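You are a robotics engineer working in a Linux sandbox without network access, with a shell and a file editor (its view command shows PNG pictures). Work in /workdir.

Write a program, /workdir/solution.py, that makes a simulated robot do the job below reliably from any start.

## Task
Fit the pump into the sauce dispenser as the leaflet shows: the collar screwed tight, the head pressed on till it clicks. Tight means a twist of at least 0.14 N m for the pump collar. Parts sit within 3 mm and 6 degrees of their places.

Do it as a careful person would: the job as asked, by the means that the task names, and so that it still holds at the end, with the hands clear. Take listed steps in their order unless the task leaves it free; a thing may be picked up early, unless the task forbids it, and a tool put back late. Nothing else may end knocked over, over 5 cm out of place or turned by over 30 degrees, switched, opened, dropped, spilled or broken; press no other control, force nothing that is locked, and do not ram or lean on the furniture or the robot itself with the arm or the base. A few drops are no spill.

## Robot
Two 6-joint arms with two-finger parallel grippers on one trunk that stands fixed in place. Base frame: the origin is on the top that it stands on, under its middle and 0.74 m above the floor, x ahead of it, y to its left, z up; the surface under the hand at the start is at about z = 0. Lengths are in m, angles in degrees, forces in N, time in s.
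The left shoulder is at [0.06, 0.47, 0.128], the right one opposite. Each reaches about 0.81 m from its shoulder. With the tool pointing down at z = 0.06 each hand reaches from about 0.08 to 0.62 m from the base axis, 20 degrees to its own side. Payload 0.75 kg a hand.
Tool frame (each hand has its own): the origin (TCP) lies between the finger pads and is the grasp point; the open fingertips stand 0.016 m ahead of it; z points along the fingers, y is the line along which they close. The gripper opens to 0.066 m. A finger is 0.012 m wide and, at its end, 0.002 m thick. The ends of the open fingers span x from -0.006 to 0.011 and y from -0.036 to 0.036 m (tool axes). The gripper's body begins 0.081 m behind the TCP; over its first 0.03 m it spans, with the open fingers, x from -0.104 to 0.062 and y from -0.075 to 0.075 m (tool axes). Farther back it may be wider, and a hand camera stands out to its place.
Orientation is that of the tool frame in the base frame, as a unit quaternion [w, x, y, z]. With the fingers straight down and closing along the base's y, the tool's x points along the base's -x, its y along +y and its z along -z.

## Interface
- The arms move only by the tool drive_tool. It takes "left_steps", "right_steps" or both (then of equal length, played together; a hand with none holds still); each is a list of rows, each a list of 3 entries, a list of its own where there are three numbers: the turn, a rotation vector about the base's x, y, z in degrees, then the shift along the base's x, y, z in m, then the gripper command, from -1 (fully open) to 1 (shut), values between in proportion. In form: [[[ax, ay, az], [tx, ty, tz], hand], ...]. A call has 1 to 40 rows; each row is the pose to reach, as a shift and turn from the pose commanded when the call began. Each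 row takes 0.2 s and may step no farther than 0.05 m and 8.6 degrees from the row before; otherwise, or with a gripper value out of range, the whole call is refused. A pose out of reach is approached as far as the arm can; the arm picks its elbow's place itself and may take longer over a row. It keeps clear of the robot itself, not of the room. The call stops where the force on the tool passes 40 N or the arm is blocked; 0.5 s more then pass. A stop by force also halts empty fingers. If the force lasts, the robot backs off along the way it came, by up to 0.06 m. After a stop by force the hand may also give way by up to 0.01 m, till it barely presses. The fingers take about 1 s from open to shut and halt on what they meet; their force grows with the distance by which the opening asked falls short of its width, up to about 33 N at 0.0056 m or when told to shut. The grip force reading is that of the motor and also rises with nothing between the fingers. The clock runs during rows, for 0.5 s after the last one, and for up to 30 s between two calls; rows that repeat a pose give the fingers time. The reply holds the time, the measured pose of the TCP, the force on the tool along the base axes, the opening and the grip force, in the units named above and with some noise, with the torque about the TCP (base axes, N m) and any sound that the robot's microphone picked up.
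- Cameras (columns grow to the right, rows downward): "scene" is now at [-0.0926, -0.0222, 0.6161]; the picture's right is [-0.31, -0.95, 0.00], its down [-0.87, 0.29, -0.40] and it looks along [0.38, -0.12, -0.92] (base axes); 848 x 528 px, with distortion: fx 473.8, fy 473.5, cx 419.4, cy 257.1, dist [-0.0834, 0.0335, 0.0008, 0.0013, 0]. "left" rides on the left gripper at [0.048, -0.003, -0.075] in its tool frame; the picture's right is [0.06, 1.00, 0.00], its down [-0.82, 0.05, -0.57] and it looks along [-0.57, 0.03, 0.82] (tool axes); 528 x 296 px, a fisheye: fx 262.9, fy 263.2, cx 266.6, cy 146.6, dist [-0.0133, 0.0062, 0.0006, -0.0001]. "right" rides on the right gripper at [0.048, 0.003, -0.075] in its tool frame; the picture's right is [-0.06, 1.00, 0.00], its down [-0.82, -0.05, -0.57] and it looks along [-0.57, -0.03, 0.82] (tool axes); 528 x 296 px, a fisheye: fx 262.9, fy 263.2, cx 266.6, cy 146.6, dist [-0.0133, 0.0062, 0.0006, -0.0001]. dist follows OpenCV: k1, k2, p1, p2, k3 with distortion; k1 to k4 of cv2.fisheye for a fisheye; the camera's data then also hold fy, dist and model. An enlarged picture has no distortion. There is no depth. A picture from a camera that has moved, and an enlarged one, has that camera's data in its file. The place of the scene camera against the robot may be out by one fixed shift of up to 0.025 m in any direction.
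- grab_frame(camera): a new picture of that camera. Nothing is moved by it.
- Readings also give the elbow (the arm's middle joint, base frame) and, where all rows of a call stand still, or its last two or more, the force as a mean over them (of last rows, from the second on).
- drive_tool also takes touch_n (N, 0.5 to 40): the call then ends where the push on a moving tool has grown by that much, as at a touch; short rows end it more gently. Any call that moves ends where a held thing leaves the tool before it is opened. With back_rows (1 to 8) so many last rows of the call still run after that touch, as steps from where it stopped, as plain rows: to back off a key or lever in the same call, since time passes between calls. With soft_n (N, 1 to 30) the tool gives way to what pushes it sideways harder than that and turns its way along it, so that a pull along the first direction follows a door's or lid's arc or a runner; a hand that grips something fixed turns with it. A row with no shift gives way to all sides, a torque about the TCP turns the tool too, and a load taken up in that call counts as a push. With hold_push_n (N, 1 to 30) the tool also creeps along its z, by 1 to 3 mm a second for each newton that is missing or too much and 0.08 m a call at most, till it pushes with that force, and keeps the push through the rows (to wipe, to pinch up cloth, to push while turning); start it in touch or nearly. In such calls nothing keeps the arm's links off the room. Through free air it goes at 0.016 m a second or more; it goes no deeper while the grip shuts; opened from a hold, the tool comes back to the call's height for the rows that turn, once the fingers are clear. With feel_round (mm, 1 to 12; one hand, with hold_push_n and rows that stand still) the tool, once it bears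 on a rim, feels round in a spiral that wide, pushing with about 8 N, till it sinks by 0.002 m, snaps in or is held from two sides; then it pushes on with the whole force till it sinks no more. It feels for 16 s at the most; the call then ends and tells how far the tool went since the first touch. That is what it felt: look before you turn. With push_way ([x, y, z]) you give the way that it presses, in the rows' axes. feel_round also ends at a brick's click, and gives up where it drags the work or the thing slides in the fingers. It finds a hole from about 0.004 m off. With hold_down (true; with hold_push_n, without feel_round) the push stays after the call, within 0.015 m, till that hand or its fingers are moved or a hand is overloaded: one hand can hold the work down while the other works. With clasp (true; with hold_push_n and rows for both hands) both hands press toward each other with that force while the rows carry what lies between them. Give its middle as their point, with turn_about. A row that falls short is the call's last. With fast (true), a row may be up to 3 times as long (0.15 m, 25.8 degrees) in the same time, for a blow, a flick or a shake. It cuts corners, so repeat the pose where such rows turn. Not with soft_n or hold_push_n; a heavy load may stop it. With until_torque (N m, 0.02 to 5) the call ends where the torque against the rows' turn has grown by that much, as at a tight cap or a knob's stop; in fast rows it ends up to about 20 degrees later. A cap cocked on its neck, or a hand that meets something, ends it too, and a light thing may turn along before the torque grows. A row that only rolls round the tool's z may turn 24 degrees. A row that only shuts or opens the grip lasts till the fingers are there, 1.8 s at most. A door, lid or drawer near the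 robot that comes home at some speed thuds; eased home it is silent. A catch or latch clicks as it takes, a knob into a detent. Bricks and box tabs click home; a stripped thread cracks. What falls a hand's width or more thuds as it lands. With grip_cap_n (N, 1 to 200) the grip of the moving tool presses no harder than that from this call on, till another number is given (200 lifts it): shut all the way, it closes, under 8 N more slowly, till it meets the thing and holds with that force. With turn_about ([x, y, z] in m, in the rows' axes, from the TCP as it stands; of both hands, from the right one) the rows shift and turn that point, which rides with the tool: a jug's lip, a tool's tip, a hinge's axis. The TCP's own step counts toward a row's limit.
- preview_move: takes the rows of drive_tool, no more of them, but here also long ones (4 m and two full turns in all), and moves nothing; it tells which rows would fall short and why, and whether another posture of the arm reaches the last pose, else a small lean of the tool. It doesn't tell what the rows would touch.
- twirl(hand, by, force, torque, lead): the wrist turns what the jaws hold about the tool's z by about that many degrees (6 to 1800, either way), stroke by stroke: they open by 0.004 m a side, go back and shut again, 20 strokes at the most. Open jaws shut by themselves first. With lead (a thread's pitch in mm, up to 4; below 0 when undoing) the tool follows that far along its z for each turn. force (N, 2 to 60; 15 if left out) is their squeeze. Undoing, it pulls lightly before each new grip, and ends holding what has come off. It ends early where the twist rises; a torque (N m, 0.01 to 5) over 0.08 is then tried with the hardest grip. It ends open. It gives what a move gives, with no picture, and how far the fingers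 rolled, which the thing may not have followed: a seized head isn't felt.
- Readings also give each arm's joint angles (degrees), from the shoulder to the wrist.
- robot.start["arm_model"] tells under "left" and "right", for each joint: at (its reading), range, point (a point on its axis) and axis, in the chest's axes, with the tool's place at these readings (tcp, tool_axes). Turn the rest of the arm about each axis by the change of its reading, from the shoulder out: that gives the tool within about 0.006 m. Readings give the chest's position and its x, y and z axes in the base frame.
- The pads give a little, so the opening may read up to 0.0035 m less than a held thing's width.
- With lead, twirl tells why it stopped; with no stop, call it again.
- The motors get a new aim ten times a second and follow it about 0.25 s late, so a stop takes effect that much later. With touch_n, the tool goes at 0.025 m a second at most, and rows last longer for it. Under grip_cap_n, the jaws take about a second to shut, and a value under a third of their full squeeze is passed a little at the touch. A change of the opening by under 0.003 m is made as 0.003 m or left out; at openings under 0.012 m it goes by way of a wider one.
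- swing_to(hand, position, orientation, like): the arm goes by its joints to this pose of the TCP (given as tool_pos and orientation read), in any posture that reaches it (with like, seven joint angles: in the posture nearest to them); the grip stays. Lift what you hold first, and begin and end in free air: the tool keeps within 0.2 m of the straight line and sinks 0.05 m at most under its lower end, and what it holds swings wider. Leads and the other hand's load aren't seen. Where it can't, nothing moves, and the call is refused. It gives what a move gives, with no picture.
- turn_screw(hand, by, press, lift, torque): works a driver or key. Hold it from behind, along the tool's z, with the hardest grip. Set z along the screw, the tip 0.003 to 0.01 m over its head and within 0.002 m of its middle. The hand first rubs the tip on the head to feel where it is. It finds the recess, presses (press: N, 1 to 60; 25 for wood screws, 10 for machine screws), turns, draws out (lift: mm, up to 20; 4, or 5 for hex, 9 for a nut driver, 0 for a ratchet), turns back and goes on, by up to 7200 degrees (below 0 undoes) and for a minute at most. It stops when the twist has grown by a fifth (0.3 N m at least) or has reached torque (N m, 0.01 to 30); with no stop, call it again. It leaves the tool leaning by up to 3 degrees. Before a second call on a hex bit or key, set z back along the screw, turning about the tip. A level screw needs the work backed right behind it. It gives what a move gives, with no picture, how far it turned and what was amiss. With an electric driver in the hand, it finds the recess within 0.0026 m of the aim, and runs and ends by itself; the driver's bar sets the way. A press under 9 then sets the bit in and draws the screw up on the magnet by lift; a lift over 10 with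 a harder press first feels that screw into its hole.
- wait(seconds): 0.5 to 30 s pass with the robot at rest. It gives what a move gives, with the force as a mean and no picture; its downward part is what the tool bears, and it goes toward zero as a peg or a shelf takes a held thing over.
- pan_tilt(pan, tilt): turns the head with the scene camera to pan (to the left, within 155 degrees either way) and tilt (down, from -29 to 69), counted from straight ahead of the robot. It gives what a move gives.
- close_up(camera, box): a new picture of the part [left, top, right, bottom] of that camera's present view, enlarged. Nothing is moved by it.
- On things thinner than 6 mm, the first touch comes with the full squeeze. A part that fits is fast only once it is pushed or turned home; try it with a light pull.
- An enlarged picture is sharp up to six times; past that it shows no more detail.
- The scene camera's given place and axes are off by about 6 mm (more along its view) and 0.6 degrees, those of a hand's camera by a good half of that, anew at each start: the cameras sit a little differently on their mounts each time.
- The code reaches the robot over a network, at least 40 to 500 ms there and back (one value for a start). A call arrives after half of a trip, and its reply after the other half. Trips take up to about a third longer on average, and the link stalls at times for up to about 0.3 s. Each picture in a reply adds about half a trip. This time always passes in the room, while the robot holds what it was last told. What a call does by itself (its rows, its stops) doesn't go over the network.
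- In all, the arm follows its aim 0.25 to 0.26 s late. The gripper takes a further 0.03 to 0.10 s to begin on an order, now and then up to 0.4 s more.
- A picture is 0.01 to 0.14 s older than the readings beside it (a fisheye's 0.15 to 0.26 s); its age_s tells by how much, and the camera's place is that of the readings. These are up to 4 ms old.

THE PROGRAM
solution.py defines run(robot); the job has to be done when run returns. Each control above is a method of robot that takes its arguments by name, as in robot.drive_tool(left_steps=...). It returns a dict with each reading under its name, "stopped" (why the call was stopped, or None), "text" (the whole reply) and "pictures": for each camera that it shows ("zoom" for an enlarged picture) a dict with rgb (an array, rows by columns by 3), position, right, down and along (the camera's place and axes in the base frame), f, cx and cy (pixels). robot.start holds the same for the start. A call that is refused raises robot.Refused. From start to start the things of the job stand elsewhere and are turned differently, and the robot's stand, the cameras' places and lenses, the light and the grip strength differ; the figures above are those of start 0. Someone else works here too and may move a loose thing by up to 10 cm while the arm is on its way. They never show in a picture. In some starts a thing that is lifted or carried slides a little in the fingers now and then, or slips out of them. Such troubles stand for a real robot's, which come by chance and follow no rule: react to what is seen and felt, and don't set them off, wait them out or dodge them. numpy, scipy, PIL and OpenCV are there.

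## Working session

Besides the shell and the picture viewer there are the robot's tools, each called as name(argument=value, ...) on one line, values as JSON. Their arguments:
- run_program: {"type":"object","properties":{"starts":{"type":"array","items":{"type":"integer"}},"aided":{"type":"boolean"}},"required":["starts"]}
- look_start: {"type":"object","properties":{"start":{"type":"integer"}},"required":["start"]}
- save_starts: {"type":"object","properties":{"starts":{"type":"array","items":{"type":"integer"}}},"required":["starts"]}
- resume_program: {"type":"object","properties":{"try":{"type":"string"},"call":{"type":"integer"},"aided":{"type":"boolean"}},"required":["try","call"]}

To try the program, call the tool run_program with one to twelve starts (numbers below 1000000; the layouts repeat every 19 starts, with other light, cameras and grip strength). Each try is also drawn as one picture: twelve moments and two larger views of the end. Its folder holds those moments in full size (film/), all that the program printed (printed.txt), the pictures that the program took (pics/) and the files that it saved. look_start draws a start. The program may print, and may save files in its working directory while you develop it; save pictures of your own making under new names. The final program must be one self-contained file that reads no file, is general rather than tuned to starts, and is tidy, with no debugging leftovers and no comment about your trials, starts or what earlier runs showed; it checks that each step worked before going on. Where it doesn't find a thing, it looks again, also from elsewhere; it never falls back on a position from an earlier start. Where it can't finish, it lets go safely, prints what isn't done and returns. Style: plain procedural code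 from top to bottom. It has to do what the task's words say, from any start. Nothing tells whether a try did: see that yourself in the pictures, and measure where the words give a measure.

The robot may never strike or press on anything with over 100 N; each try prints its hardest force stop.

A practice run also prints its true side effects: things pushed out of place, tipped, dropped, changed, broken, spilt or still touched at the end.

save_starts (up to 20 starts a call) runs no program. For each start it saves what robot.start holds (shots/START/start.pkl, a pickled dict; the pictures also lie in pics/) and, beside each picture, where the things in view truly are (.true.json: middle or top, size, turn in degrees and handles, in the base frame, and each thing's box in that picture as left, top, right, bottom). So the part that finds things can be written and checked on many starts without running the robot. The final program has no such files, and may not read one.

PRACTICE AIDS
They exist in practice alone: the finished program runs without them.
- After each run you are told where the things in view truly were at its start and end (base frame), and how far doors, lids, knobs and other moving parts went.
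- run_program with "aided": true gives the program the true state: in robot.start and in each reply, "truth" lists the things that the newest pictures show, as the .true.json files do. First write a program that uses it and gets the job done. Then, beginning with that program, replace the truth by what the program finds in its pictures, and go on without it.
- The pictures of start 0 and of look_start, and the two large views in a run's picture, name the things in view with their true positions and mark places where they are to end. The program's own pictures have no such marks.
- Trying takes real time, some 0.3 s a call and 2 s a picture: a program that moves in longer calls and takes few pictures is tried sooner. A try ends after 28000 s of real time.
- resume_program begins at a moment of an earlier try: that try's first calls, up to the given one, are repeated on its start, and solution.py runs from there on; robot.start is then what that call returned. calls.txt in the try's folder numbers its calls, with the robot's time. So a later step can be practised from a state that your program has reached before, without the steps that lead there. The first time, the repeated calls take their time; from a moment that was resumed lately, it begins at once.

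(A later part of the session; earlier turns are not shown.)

run_program(starts=[20,21,22,23,26,27,28,29,30,32], aided=true)

```text
start 20: the program ran to its end; ended at 166 s after 123 calls; force stops 0; side effects: none; picture: runs/044_start20/film.png
truly, at the start (base frame, m): sauce dispenser middle [0.321, 0.011, 0.06], turned -87.0 degrees; pump barrel middle [0.391, 0.254, 0.056], turned 174.0 degrees; pump spring middle [0.335, 0.194, 0.046], turned -105.0 degrees; pump plunger middle [0.32, 0.136, 0.055], turned -105.0 degrees; pump collar middle [0.197, -0.374, 0.019], turned 153.0 degrees; pump head middle [0.304, -0.121, 0.012], turned -43.0 degrees; pump parts block middle [0.335, 0.194, 0.018], turned -105.0 degrees; pump leaflet middle [0.601, 0.182, 0.133], turned -90.0 degrees
truly, at the end (base frame, m): sauce dispenser middle [0.321, 0.011, 0.06], turned -87.0 degrees; pump barrel middle [0.322, 0.011, 0.084], turned 146.0 degrees; pump spring middle [0.321, 0.012, 0.096], turned -127.0 degrees; pump plunger middle [0.32, 0.136, 0.055], turned -105.0 degrees; pump collar middle [0.197, -0.374, 0.019], turned 153.0 degrees; pump head middle [0.304, -0.121, 0.012], turned -43.0 degrees; pump parts block middle [0.336, 0.194, 0.018], turned -105.0 degrees; pump leaflet middle [0.601, 0.182, 0.133], turned -90.0 degrees
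True True PLANTED 0
True

start 21: the program ran to its end; ended at 165 s after 115 calls; force stops 0; side effects: none; picture: runs/044_start21/film.png
truly, at the start (base frame, m): sauce dispenser middle [0.156, -0.06, 0.06], turned 52.0 degrees; pump barrel middle [0.027, 0.114, 0.056], turned 105.0 degrees; pump spring middle [0.243, 0.188, 0.046], turned -92.0 degrees; pump plunger middle [0.241, 0.128, 0.055], turned -92.0 degrees; pump collar middle [0.34, -0.136, 0.019], turned 126.0 degrees; pump head middle [0.119, -0.252, 0.012], turned 74.0 degrees; pump leaflet middle [0.425, 0.28, 0.133], turned -98.0 degrees; pump parts block middle [0.243, 0.188, 0.018], turned -92.0 degrees
truly, at the end (base frame, m): sauce dispenser middle [0.156, -0.06, 0.06], turned 52.0 degrees; pump barrel middle [0.156, -0.061, 0.084], turned 111.0 degrees; pump spring middle [0.156, -0.062, 0.096], turned -110.0 degrees; pump plunger middle [0.241, 0.128, 0.055], turned -92.0 degrees; pump collar middle [0.34, -0.136, 0.019], turned 126.0 degrees; pump head middle [0.119, -0.252, 0.012], turned 74.0 degrees; pump parts block middle [0.244, 0.188, 0.018], turned -92.0 degrees; pump leaflet middle [0.425, 0.28, 0.133], turned -98.0 degrees
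True True PLANTED 4
True

start 22: the program ran to its end; ended at 143 s after 118 calls; force stops 0; side effects: none; picture: runs/044_start22/film.png
truly, at the start (base frame, m): sauce dispenser middle [0.2, -0.08, 0.06], turned 157.0 degrees; pump barrel middle [0.296, 0.26, 0.056], turned 175.0 degrees; pump spring middle [0.309, 0.144, 0.046], turned -66.0 degrees; pump plunger middle [0.333, 0.089, 0.055], turned -66.0 degrees; pump collar middle [0.345, -0.256, 0.019], turned 42.0 degrees; pump head middle [0.356, -0.387, 0.012], turned -18.0 degrees; pump parts block middle [0.309, 0.144, 0.018], turned -66.0 degrees; pump leaflet middle [0.529, 0.182, 0.133], turned -98.0 degrees
truly, at the end (base frame, m): sauce dispenser middle [0.2, -0.08, 0.06], turned 157.0 degrees; pump barrel middle [0.201, -0.08, 0.084], turned 151.0 degrees; pump spring middle [0.2, -0.08, 0.096], turned -72.0 degrees; pump plunger middle [0.333, 0.089, 0.055], turned -66.0 degrees; pump collar middle [0.345, -0.256, 0.019], turned 42.0 degrees; pump head middle [0.356, -0.387, 0.012], turned -18.0 degrees; pump parts block middle [0.308, 0.144, 0.018], turned -66.0 degrees; pump leaflet middle [0.529, 0.182, 0.133], turned -98.0 degrees
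True True PLANTED -5
True

start 23: the program ran to its end; ended at 233 s after 177 calls; force stops 0; side effects: none; picture: runs/044_start23/film.png
truly, at the start (base frame, m): sauce dispenser middle [0.322, -0.124, 0.06], turned -54.0 degrees; pump barrel middle [0.147, -0.048, 0.056], turned -130.0 degrees; pump spring middle [0.292, 0.213, 0.046], turned -84.0 degrees; pump plunger middle [0.299, 0.153, 0.055], turned -84.0 degrees; pump collar middle [0.163, -0.137, 0.019], turned 80.0 degrees; pump head middle [0.349, -0.313, 0.012], turned 90.0 degrees; pump parts block middle [0.292, 0.213, 0.018], turned -84.0 degrees; pump leaflet middle [0.517, 0.218, 0.133], turned -90.0 degrees
truly, at the end (base frame, m): sauce dispenser middle [0.322, -0.124, 0.06], turned -54.0 degrees; pump barrel middle [0.322, -0.124, 0.084], turned 167.0 degrees; pump spring middle [0.321, -0.124, 0.096], turned -78.0 degrees; pump plunger middle [0.298, 0.154, 0.055], turned -84.0 degrees; pump collar middle [0.163, -0.137, 0.019], turned 80.0 degrees; pump head middle [0.349, -0.313, 0.012], turned 90.0 degrees; pump parts block middle [0.292, 0.213, 0.018], turned -84.0 degrees; pump leaflet middle [0.517, 0.218, 0.133], turned -90.0 degrees
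True Trouble: the barrel does not show clearly in the fingers.
True PLANTED 0
True

start 26: the program ran to its end; ended at 373 s after 263 calls; force stops 0; side effects: none; picture: runs/044_start26/film.png
truly, at the start (base frame, m): sauce dispenser middle [0.367, 0.036, 0.06], turned -7.0 degrees; pump barrel middle [0.187, 0.454, 0.056], turned -32.0 degrees; pump spring middle [0.298, 0.238, 0.046], turned -93.0 degrees; pump plunger middle [0.295, 0.178, 0.055], turned -93.0 degrees; pump collar middle [0.536, -0.205, 0.019], turned -54.0 degrees; pump head middle [0.273, -0.135, 0.012], turned -119.0 degrees; pump parts block middle [0.298, 0.238, 0.018], turned -93.0 degrees; pump leaflet middle [0.58, 0.299, 0.133], turned -84.0 degrees
truly, at the end (base frame, m): sauce dispenser middle [0.367, 0.036, 0.06], turned -7.0 degrees; pump barrel middle [0.367, 0.036, 0.084], turned 50.0 degrees; pump spring middle [0.366, 0.038, 0.096], turned -89.0 degrees; pump plunger middle [0.295, 0.179, 0.055], turned -93.0 degrees; pump collar middle [0.536, -0.205, 0.019], turned -54.0 degrees; pump head middle [0.273, -0.135, 0.012], turned -119.0 degrees; pump parts block middle [0.298, 0.239, 0.018], turned -93.0 degrees; pump leaflet middle [0.58, 0.299, 0.133], turned -84.0 degrees
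True True PLANTED 0
Trouble: the spring sits amiss.
Trouble: the spring is not where it was.
Trouble: the spring is not where it was.
Trouble: the hand can't get to the spring.
Trouble: the spring is not where it was.
Trouble: the hand can't get to the spring.
False

start 27: the program ran to its end; ended at 178 s after 138 calls; force stops 0; side effects: none; picture: runs/044_start27/film.png
truly, at the start (base frame, m): sauce dispenser middle [0.355, 0.019, 0.06], turned 6.0 degrees; pump barrel middle [0.378, 0.216, 0.056], turned 52.0 degrees; pump spring middle [0.189, 0.153, 0.046], turned -80.0 degrees; pump plunger middle [0.199, 0.094, 0.055], turned -80.0 degrees; pump collar middle [0.236, -0.172, 0.019], turned -11.0 degrees; pump head middle [0.512, -0.186, 0.012], turned 76.0 degrees; pump parts block middle [0.189, 0.153, 0.018], turned -80.0 degrees; pump leaflet middle [0.556, 0.187, 0.133], turned -95.0 degrees
truly, at the end (base frame, m): sauce dispenser middle [0.355, 0.019, 0.06], turned 6.0 degrees; pump barrel middle [0.355, 0.019, 0.084], turned 45.0 degrees; pump spring middle [0.355, 0.02, 0.096], turned -114.0 degrees; pump plunger middle [0.199, 0.094, 0.055], turned -80.0 degrees; pump collar middle [0.236, -0.172, 0.019], turned -11.0 degrees; pump head middle [0.512, -0.186, 0.012], turned 76.0 degrees; pump parts block middle [0.189, 0.153, 0.018], turned -80.0 degrees; pump leaflet middle [0.556, 0.187, 0.133], turned -95.0 degrees
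True True PLANTED -4
True

start 28: the program ran to its end; ended at 138 s after 120 calls; force stops 0; side effects: none; picture: runs/044_start28/film.png
truly, at the start (base frame, m): sauce dispenser middle [0.158, -0.059, 0.06], turned -82.0 degrees; pump barrel middle [0.183, 0.064, 0.056], turned 100.0 degrees; pump spring middle [0.228, 0.219, 0.046], turned -96.0 degrees; pump plunger middle [0.222, 0.159, 0.055], turned -96.0 degrees; pump collar middle [0.306, 0.008, 0.019], turned -15.0 degrees; pump head middle [0.242, -0.189, 0.012], turned 92.0 degrees; pump leaflet middle [0.479, 0.212, 0.133], turned -84.0 degrees; pump parts block middle [0.228, 0.219, 0.018], turned -96.0 degrees
truly, at the end (base frame, m): sauce dispenser middle [0.158, -0.059, 0.06], turned -82.0 degrees; pump barrel middle [0.158, -0.059, 0.084], turned 94.0 degrees; pump spring middle [0.158, -0.058, 0.096], turned -115.0 degrees; pump plunger middle [0.222, 0.159, 0.055], turned -96.0 degrees; pump collar middle [0.306, 0.008, 0.019], turned -15.0 degrees; pump head middle [0.242, -0.189, 0.012], turned 92.0 degrees; pump parts block middle [0.228, 0.219, 0.018], turned -96.0 degrees; pump leaflet middle [0.479, 0.212, 0.133], turned -84.0 degrees
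True True PLANTED 0
True

start 29: the program ran to its end; ended at 133 s after 115 calls; force stops 0; side effects: none; picture: runs/044_start29/film.png
truly, at the start (base frame, m): sauce dispenser middle [0.227, -0.015, 0.06], turned 89.0 degrees; pump barrel middle [0.099, 0.305, 0.056], turned -109.0 degrees; pump spring middle [0.145, 0.204, 0.046], turned -73.0 degrees; pump plunger middle [0.163, 0.146, 0.055], turned -73.0 degrees; pump collar middle [0.433, -0.099, 0.019], turned 45.0 degrees; pump head middle [0.152, -0.208, 0.012], turned -10.0 degrees; pump leaflet middle [0.395, 0.337, 0.133], turned -99.0 degrees; pump parts block middle [0.145, 0.204, 0.018], turned -73.0 degrees
truly, at the end (base frame, m): sauce dispenser middle [0.227, -0.015, 0.06], turned 89.0 degrees; pump barrel middle [0.227, -0.015, 0.084], turned -112.0 degrees; pump spring middle [0.226, -0.015, 0.096], turned -34.0 degrees; pump plunger middle [0.163, 0.147, 0.055], turned -73.0 degrees; pump collar middle [0.433, -0.099, 0.019], turned 45.0 degrees; pump head middle [0.152, -0.208, 0.012], turned -10.0 degrees; pump parts block middle [0.145, 0.204, 0.018], turned -73.0 degrees; pump leaflet middle [0.395, 0.337, 0.133], turned -99.0 degrees
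True True PLANTED 0
True

start 30: the program ran to its end; ended at 178 s after 160 calls; force stops 0; side effects: none; picture: runs/044_start30/film.png
truly, at the start (base frame, m): sauce dispenser middle [0.235, 0.014, 0.06], turned -85.0 degrees; pump barrel middle [0.068, 0.157, 0.056], turned -156.0 degrees; pump spring middle [0.277, 0.223, 0.046], turned -101.0 degrees; pump plunger middle [0.265, 0.165, 0.055], turned -101.0 degrees; pump collar middle [0.377, -0.057, 0.019], turned -116.0 degrees; pump head middle [0.245, -0.233, 0.012], turned 102.0 degrees; pump parts block middle [0.277, 0.223, 0.018], turned -101.0 degrees; pump leaflet middle [0.468, 0.319, 0.133], turned -96.0 degrees
truly, at the end (base frame, m): sauce dispenser middle [0.235, 0.014, 0.06], turned -85.0 degrees; pump barrel middle [0.234, 0.014, 0.084], turned -137.0 degrees; pump spring middle [0.232, 0.014, 0.096], turned -100.0 degrees; pump plunger middle [0.265, 0.165, 0.055], turned -101.0 degrees; pump collar middle [0.377, -0.057, 0.019], turned -116.0 degrees; pump head middle [0.245, -0.233, 0.012], turned 102.0 degrees; pump parts block middle [0.276, 0.224, 0.018], turned -101.0 degrees; pump leaflet middle [0.468, 0.319, 0.133], turned -96.0 degrees
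True True PLANTED -5
True

start 32: the program ran to its end; ended at 158 s after 113 calls; force stops 0; side effects: none; picture: runs/044_start32/film.png
truly, at the start (base frame, m): sauce dispenser middle [0.396, -0.06, 0.06], turned -170.0 degrees; pump barrel middle [0.223, -0.021, 0.056], turned -135.0 degrees; pump spring middle [0.347, 0.192, 0.046], turned -68.0 degrees; pump plunger middle [0.369, 0.136, 0.055], turned -68.0 degrees; pump collar middle [0.533, -0.12, 0.019], turned 170.0 degrees; pump head middle [0.245, -0.405, 0.012], turned -56.0 degrees; pump parts block middle [0.347, 0.192, 0.018], turned -68.0 degrees; pump leaflet middle [0.577, 0.265, 0.133], turned -91.0 degrees
truly, at the end (base frame, m): sauce dispenser middle [0.396, -0.06, 0.06], turned -170.0 degrees; pump barrel middle [0.396, -0.059, 0.084], turned -169.0 degrees; pump spring middle [0.395, -0.059, 0.096], turned -131.0 degrees; pump plunger middle [0.369, 0.136, 0.055], turned -68.0 degrees; pump collar middle [0.533, -0.12, 0.019], turned 170.0 degrees; pump head middle [0.245, -0.405, 0.012], turned -56.0 degrees; pump parts block middle [0.347, 0.192, 0.018], turned -68.0 degrees; pump leaflet middle [0.577, 0.265, 0.133], turned -91.0 degrees
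True True PLANTED 0
True
```

```bash
cd /workdir && ls && ls runs | tail -30 && wc -l src/*.py && cat src/f_steps.py
```

```text
bak
build.sh
dev
pics
runs
shots
solution.py
src
start0
041_start6
041_start7
042_start100
042_start101
042_start102
042_start103
042_start104
042_start105
042_start106
042_start107
042_start108
042_start109
042_start110
042_start99
043_start1
043_start13
043_start18
043_start5
043_start8
043_start9
044_start20
044_start21
044_start22
044_start23
044_start26
044_start27
044_start28
044_start29
044_start30
044_start32
  213 src/a_base.py
  223 src/b_vision.py
  303 src/c_arm.py
  229 src/d_search.py
  134 src/e_plan.py
  383 src/f_steps.py
   75 src/g_run.py
   79 src/z_debug.py
 1639 total


# ------------------------------------------------------ the hands' own eyes

def sight(hand, name, T, span):
    """A free-standing part as the hand's camera sees it near T."""
    picture = picture_of(hand, extent(model_of(name), T), span)
    around = in_the_way(name, "block")
    if name in things and abs(things[name][2, 3] - HOLE) < 1e-6:
        around.append((SHAPES["block"], T @ rise(-HOLE)))
    doubt = (0.6 * span / MM, 0.6 * span / MM, 8 if T[2, 2] < 0.5 else 1 if name == "spring" else 2, 8)
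    seen, quality = match(model_of(name), T, picture, span, doubt, around)
    if quality < SEEN:
        things.pop(name, None)
    need(quality >= SEEN, f"the {name} is not where it was")
    return seen


def see_held(picture=None):
    """Measure how the part lies in the fingers.

    The spring's distance shows badly, and hardly at all against the dispenser. As a part slides along
    its own axis, that distance is taken from where the axis has crossed the pads so far.
    """
    need(holding(), "the part has slipped out of the fingers")
    name, hand, T = held["name"], held["hand"], held_pose()
    distrust = 0 if name != "spring" else 0.5 if picture is None else 1
    picture = picture or picture_of(hand, extent(model_of(name), T), 0.012)
    pads = apply(T, WAYS[name]["height"] * MM * UP)
    ray = unit(pads - picture["T"][:3, 3])
    for span, doubt in ((0.005, (3, 3, 1.5, 3)), (0.015, (8, 8, 12, 12))):
        seen, quality = match(model_of(name), T, picture, span, doubt, in_the_way(name))
        if quality >= SEEN:
            across = ray - seen[:3, 2] * (ray @ seen[:3, 2])
            farther = (pads - seen[:3, 3]) @ across / (ray @ across)
            held["pose"] = inv(tool_pose(hand)) @ frame(distrust * farther * ray) @ seen
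            return
    need(False, f"the {name} does not show clearly in the fingers")


def see_dispenser(hand, span):
    """Look at the dispenser, and at the part in the hand, and correct the hand's readings by it; the picture."""
    model, T = model_of("dispenser"), things["dispenser"]
    points = extent(model, T)
    if held.get("hand") == hand:
        points = np.vstack([points, extent(model_of(held["name"]), held_pose())])
    picture = picture_of(hand, points[points[:, 2] > 0.08], span)
    need(picture, "the dispenser is out of the hand's view")
    if held.get("hand") == hand:
        see_held(picture)
    doubt, least = ((15, 15, 4, 4), 0.4) if span > 0.01 else ((5, 5, 1.5, 1.5), SEEN)
    seen, quality = match(model, T, picture, span, doubt, in_the_way("dispenser"))
    need(quality > least and register(hand, seen, T), "the dispenser is not where it was")
    return dict(picture, T=camera_pose(hand))


def check_hand(hand):
    """Find out how far a hand's readings are off, from a look at the dispenser."""
    if hand not in now["checked"]:
        need(go_and_look(viewpoints(on_dispenser(150)[:3, 3], 0.22, [hand])), "the hand can't look at the dispenser")
        see_dispenser(hand, 0.03)
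        now["checked"].add(hand)


def offset(T, height, yaw=0):
    """How a pose lies from one on the dispenser's axis: sideways and in height (mm), in tilt and turn (degrees)."""
    D = inv(on_dispenser(height, yaw)) @ T
    return norm(D[:2, 3]) / MM, D[2, 3] / MM, angle_between(D[:3, 2], UP), bearing(D[:3, 0])


def see_part(hand, name, T):
    """The pose of a part that was left on the dispenser near T; None if it does not show there."""
    picture = picture_of(hand, extent(model_of(name), T), 0.015)
    for span, doubt in ((0.006, (1, 6, 1.5, 8)), (0.02, (8, 15, 10, 20))):
        seen, quality = match(model_of(name), T, picture, span, doubt, in_the_way(name))
        if quality >= SEEN:
            return seen
    return None


def find_label():
    """Turn the dispenser's pose so that its -y face is the one with the label, which the spout is to stand over."""
    T = things["dispenser"]
    picture = picture_of("scene", extent(model_of("dispenser"), T), 0.05)
    if picture and read_label(picture):
        return
    for side in (1, -1):
        point, outward = apply(T, [0, 0.08 * side, 0.06]), side * T[:3, 1]
        views = [(cost, hand, V) for cost, hand, V in viewpoints(point, 0.28, free_hands())
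                 if unit((V @ now["mount"][hand])[:3, 3] - point) @ outward > 0.33]
        hand = go_and_look(views)
        if hand:
            see_dispenser(hand, 0.03)
            if read_label(picture_of(hand, np.array([point]), 0.08)):
                return
    need(False, "the label can't be made out")


# ------------------------------------------------------------ handling parts

def close_in(name, hand, grasp, T):
    """Bring the open fingers round a part that stands at T, under the hand's eye, and shut them; its pose."""
    park(HANDS[hand == "left"])
    now["hand"] = hand
    set_grip(hand, OPEN)
    need(travel(hand, pick_poses(T @ grasp)[0]), f"the hand can't get to the {name}")
    seen = sight(hand, name, T, 0.025)
    need(norm(seen[:3, 3] - T[:3, 3]) < 0.025, f"the {name} has been moved")
    now["touched"].add(name)
    need(settle(hand, seen @ grasp @ rise(-0.028), 1.5, 3), "the hand has met something")
    seen = sight(hand, name, seen, 0.008)
    for _ in range(3):
        need(settle(hand, seen @ grasp, 0.8, 1.0), "the hand has met something")
        seen = sight(hand, name, seen, 0.005)
        if (np.abs((inv(tool_pose(hand)) @ seen @ grasp)[:3, 3]) < np.array([2, 1.3, 2]) * MM).all():
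            break
    set_grip(hand, 0)
    need(gripping(hand, name), f"the fingers have not closed on the {name}")
    return seen


def lift(hand):
    """Raise the tool straight up, till what it holds is clear of the table and of the dispenser's stack."""
    height = 0.045
    if held and "dispenser" in things and offset(held_pose(), 0)[0] < 40:
        height = max(0.02, WAYS[held["name"]]["clear"] * MM + 0.004 - held_pose()[2, 3])
    settle(hand, rise(height) @ tool_pose(hand), 4, 3)


def take(name):
    find(name)
    hand, grasp = best_grip(name, things[name])
    check_hand(hand)
    seen = close_in(name, hand, grasp, things[name])
    held.update(name=name, hand=hand, pose=inv(tool_pose(hand)) @ seen)
    del things[name]
    lift(hand)
    see_held()


def let_go(hand, name):
    """Open the fingers and draw them back along their own length."""
    set_grip(hand, WAYS[name]["width"] * MM + 0.013)
    held.clear()
    glide(hand, tool_pose(hand) @ rise(-0.05), 0.012)
    set_grip(hand, OPEN)


def centre(height, yaw):
    """Bring the held part onto the dispenser's axis at a height, looking after each move."""
    hand = held["hand"]
    for limit in (0.8, 0.8, 1.0, 1.2, 1.6):
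        need(settle(hand, on_dispenser(height, yaw) @ inv(held["pose"]), 0.5), "the part has met something")
        see_dispenser(hand, 0.005)
        sideways, up, tilt, _ = offset(held_pose(), height, yaw)
        if sideways < limit and abs(up) < 2 + 2 * limit and tilt < 2 * limit:
            return
    need(False, "the part can't be centred")


def sink(name, yaw):
    """Lower the centred part to where it is let go.

    If it catches on the way it is centred anew, and taken to be nearer to the camera and farther off by turns.
    """
    hand, way = held["hand"], WAYS[name]
    for farther in (-3.5, 7, -10, 13, -6.5):
        lower(hand, on_dispenser(way["release"], yaw) @ inv(held["pose"]))
        see_dispenser(hand, 0.005)
        if offset(held_pose(), way["release"])[1] < 6:
            return
        ray = unit(apply(inv(tool_pose(hand)), on_dispenser(160)[:3, 3]) - now["mount"][hand][:3, 3])
        held["pose"] = frame(farther * MM * ray) @ held["pose"]
        centre(way["centred"][-1], yaw)
    need(False, f"the {name} does not go in")


def set_down():
    """Stand the part that a hand holds, if there is one, on a free place on the table."""
    for T in free_places(held["hand"], inv(held["pose"]))[:3] if holding() else ():
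        name, hand, goal = held["name"], held["hand"], T @ inv(held["pose"])
        if travel(hand, rise(0.045) @ goal) and holding():
            settle(hand, rise(0.012) @ goal)
            lower(hand, rise(-0.006) @ goal)
            things[name] = T
            let_go(hand, name)
        if not holding():
            return


def bring(name):
    """Take the part, bring it to the dispenser and centre it over its place; its turn there."""
    if len(now["troubles"]) == 3:
        set_down()
    if not holding():
        take(name)
    hand, way = held["hand"], WAYS[name]
    cost, yaw = best_seat(name, hand, inv(held["pose"]), obstacles())
    if cost == np.inf:
        set_down()
    need(cost < np.inf, f"the {name} has to be taken anew")
    arrived = travel(hand, place_poses(name, hand, yaw, inv(held["pose"]))[0])
    need(holding(), f"the {name} has slipped out of the fingers")
    need(arrived, "the hand can't get to the dispenser")
    see_dispenser(hand, 0.025)
    need(settle(hand, on_dispenser(way["clear"], yaw) @ inv(held["pose"]), 2, 3), "the part has met something")
    for height in way["centred"]:
        centre(height, yaw)
    return yaw


def inspect(name, near):
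    """See how a fitted part lies: from where the working hand is, if that is near, and else from other sides."""
    T = things["dispenser"] @ fitted[name]
    for hand in [now["hand"]] * near + sorted(HANDS, key=lambda other: other != now["hand"]):
        if near or go_and_look(viewpoints(on_dispenser(150)[:3, 3], 0.16, [hand], (0, 6, 12))):
            see_dispenser(hand, 0.015 if near else 0.03)
            seen = see_part(hand, name, T)
            if seen is not None:
                return seen
        near = False
    del fitted[name]
    need(False, f"the {name} is not to be seen in its place")


# ---------------------------------------------------------------- the steps

TWIST = 0.26   # N m: enough over the 0.14 asked for to cover the error of the reading


def leave(name):
    """Let go of a part that has been set in."""
    fitted[name] = rise(WAYS[name]["seat"] * MM)
    let_go(held["hand"], name)


def take_again(name, seen):
    things[name] = seen
    del fitted[name]
    need(False, f"the {name} sits amiss")


def fit_part(name):
    """Set a part on the dispenser and see that it sits."""
    survey()
    fresh = name not in fitted
    if fresh:
        sink(name, bring(name))
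        leave(name)
    seen = inspect(name, fresh and name != "spring")
    sideways, up, tilt, _ = offset(seen, WAYS[name]["seat"])
    if sideways > 2.5 or abs(up) > 3.5 or tilt > 5:
        take_again(name, seen)


def twist(hand):
    """The torque (N m) with which the last joint turns the tool clockwise."""
    return -now["read"][hand][:3, 2] @ now["reply"][hand + "_ft_torque"]


def roll(hand, angle):
    return send(hand, [(turn(now["aim"][hand][:, 2] * angle), np.zeros(3))] * 3)


def tighten(hand, friction):
    """Turn the gripped collar on by small steps, with a firmer and firmer grip, till it bears the full twist."""
    for force in (12, 16, 22):
        set_grip(hand, 0, force)
        for _ in range(6):
            if not (roll(hand, 1.5) and gripping(hand, "collar")):
                return False
            if twist(hand) - friction > TWIST:
                return True
    return False


def collar_height(hand):
    """Look at the dispenser and measure how far down the collar has got."""
    see_dispenser(hand, 0.006)
    seen = see_part(hand, "collar", things["dispenser"] @ fitted["collar"])
    need(seen is not None, "the collar is not to be seen on the neck")
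    fitted["collar"] = rise(offset(seen, 0)[1] * MM)
    return fitted["collar"][2, 3] / MM


def screw_collar():
    """Run the collar down the neck by strokes, the last one slowly, and tighten it with a fresh grip."""
    survey()
    ways = stroke_plans()
    need(ways, "neither hand can turn the collar")
    _, hand, pitch, first, arc = ways[0]
    check_hand(hand)
    park(HANDS[hand == "left"])
    now["hand"] = hand

    def pose(angle):
        return things["dispenser"] @ fitted["collar"] @ grasp_for("collar", first - angle, pitch)

    def descent(angle):
        return rise(-THREAD * MM * angle / 360)

    set_grip(hand, OPEN)
    need(travel(hand, rise(0.05) @ pose(0)), "the hand can't get to the collar")
    see_dispenser(hand, 0.028)
    settle(hand, rise(0.035) @ pose(0), 1.5, 3)
    snug = False
    for _ in range(1700 // arc + 6):
        last = collar_height(hand) - THREAD * arc / 360 < COLLAR_HOME + 1
        angles = np.linspace(3, arc, arc // (4 if last else 7) + 1)[1:]
        need(settle(hand, pose(0), 1.0), "the hand has met something")
        roll(hand, 3)
        friction = twist(hand)
        set_grip(hand, 0, 12 if last else 8)
        need(gripping(hand, "collar"), "the fingers have not closed on the collar")
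        tight = snug and tighten(hand, friction)
        stroke = [rise(-0.003) @ descent(angle) @ pose(angle) for angle in angles]
        stopped = not snug and not drive(hand, stroke, until_torque=0.12)
        turned = angles[np.argmin([norm(rotvec(T[:3, :3] @ tool_pose(hand)[:3, :3].T)) for T in stroke])]
        set_grip(hand, OPEN)
        if tight:
            break
        fitted["collar"] = descent(turned) @ fitted["collar"]
        snug = stopped or (not snug and fitted["collar"][2, 3] / MM < COLLAR_HOME + 0.8)
        drive(hand, [pose(angle) for angle in np.linspace(turned, 0, int(turned // 7) + 2)[1:]])
    glide(hand, rise(0.05) @ tool_pose(hand), 0.012)
    need(tight, "the collar does not come tight")
    need(abs(collar_height(hand) - COLLAR_HOME) < 2.2, "the collar has stopped short of its seat")
    fitted["collar"] = rise(COLLAR_HOME * MM)


def press(hand, depth):
    """Bear down till the head clicks or the tool has sunk by a depth (m), and take the load off again."""
    T, pressed, clicked = tool_pose(hand), 0, False
    while pressed < 0.11 and not clicked and tool_pose(hand)[2, 3] > T[2, 3] - depth:
        moved = bear_down(hand, T, 0.004)
        clicked = any(sound in str(now["reply"].get("heard")) for sound in ("snap", "click"))
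        pressed += 0.004
        if not moved:
            return clicked
    ahead = pressed - (T[2, 3] - tool_pose(hand)[2, 3]) - 0.005
    for _ in range(3 if ahead > 0 else 0):
        bear_down(hand, T, -ahead / 3)
    return clicked


def right_head(seen, turn_it, press_it):
    """Turn the head on its stem till the spout stands over the label, and press on its top with the fingertips."""
    hand, grasp = best_grip("head", seen)
    check_hand(hand)
    seen = close_in("head", hand, grasp, seen)
    if turn_it:
        axis = frame(seen[:3, 3])
        settle(hand, axis @ spin(-offset(seen, 0)[3]) @ inv(axis) @ tool_pose(hand), 1.5, 3)
    gripped = tool_pose(hand)
    let_go(hand, "head")
    if press_it:
        set_grip(hand, 0.014)
        settle(hand, rise(0.026) @ gripped, 1)
        press(hand, 0.02)
        glide(hand, gripped @ rise(-0.05), 0.012)
        set_grip(hand, OPEN)


def fit_head():
    """Press the head onto the stem till it clicks, and see that it is down with its spout over the label."""
    survey()
    find_label()
    seat, fresh = WAYS["head"]["seat"], "head" not in fitted
    if fresh:
        bring("head")
        if not press(held["hand"], (offset(held_pose(), seat)[1] + 3) * MM):
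            see_dispenser(held["hand"], 0.008)
            need(offset(held_pose(), seat)[1] < 8, "the head has not gone onto the stem")
        leave("head")
    for again in range(4):
        seen = inspect("head", fresh or again > 0)
        sideways, up, _, yaw = offset(seen, seat)
        if sideways > 5 or up > 9:
            take_again("head", seen)
        if up < 2.5 and abs(yaw) < 3:
            return
        right_head(seen, abs(yaw) > 2, up > 2)
    need(False, "the head does not sit as it should")
```

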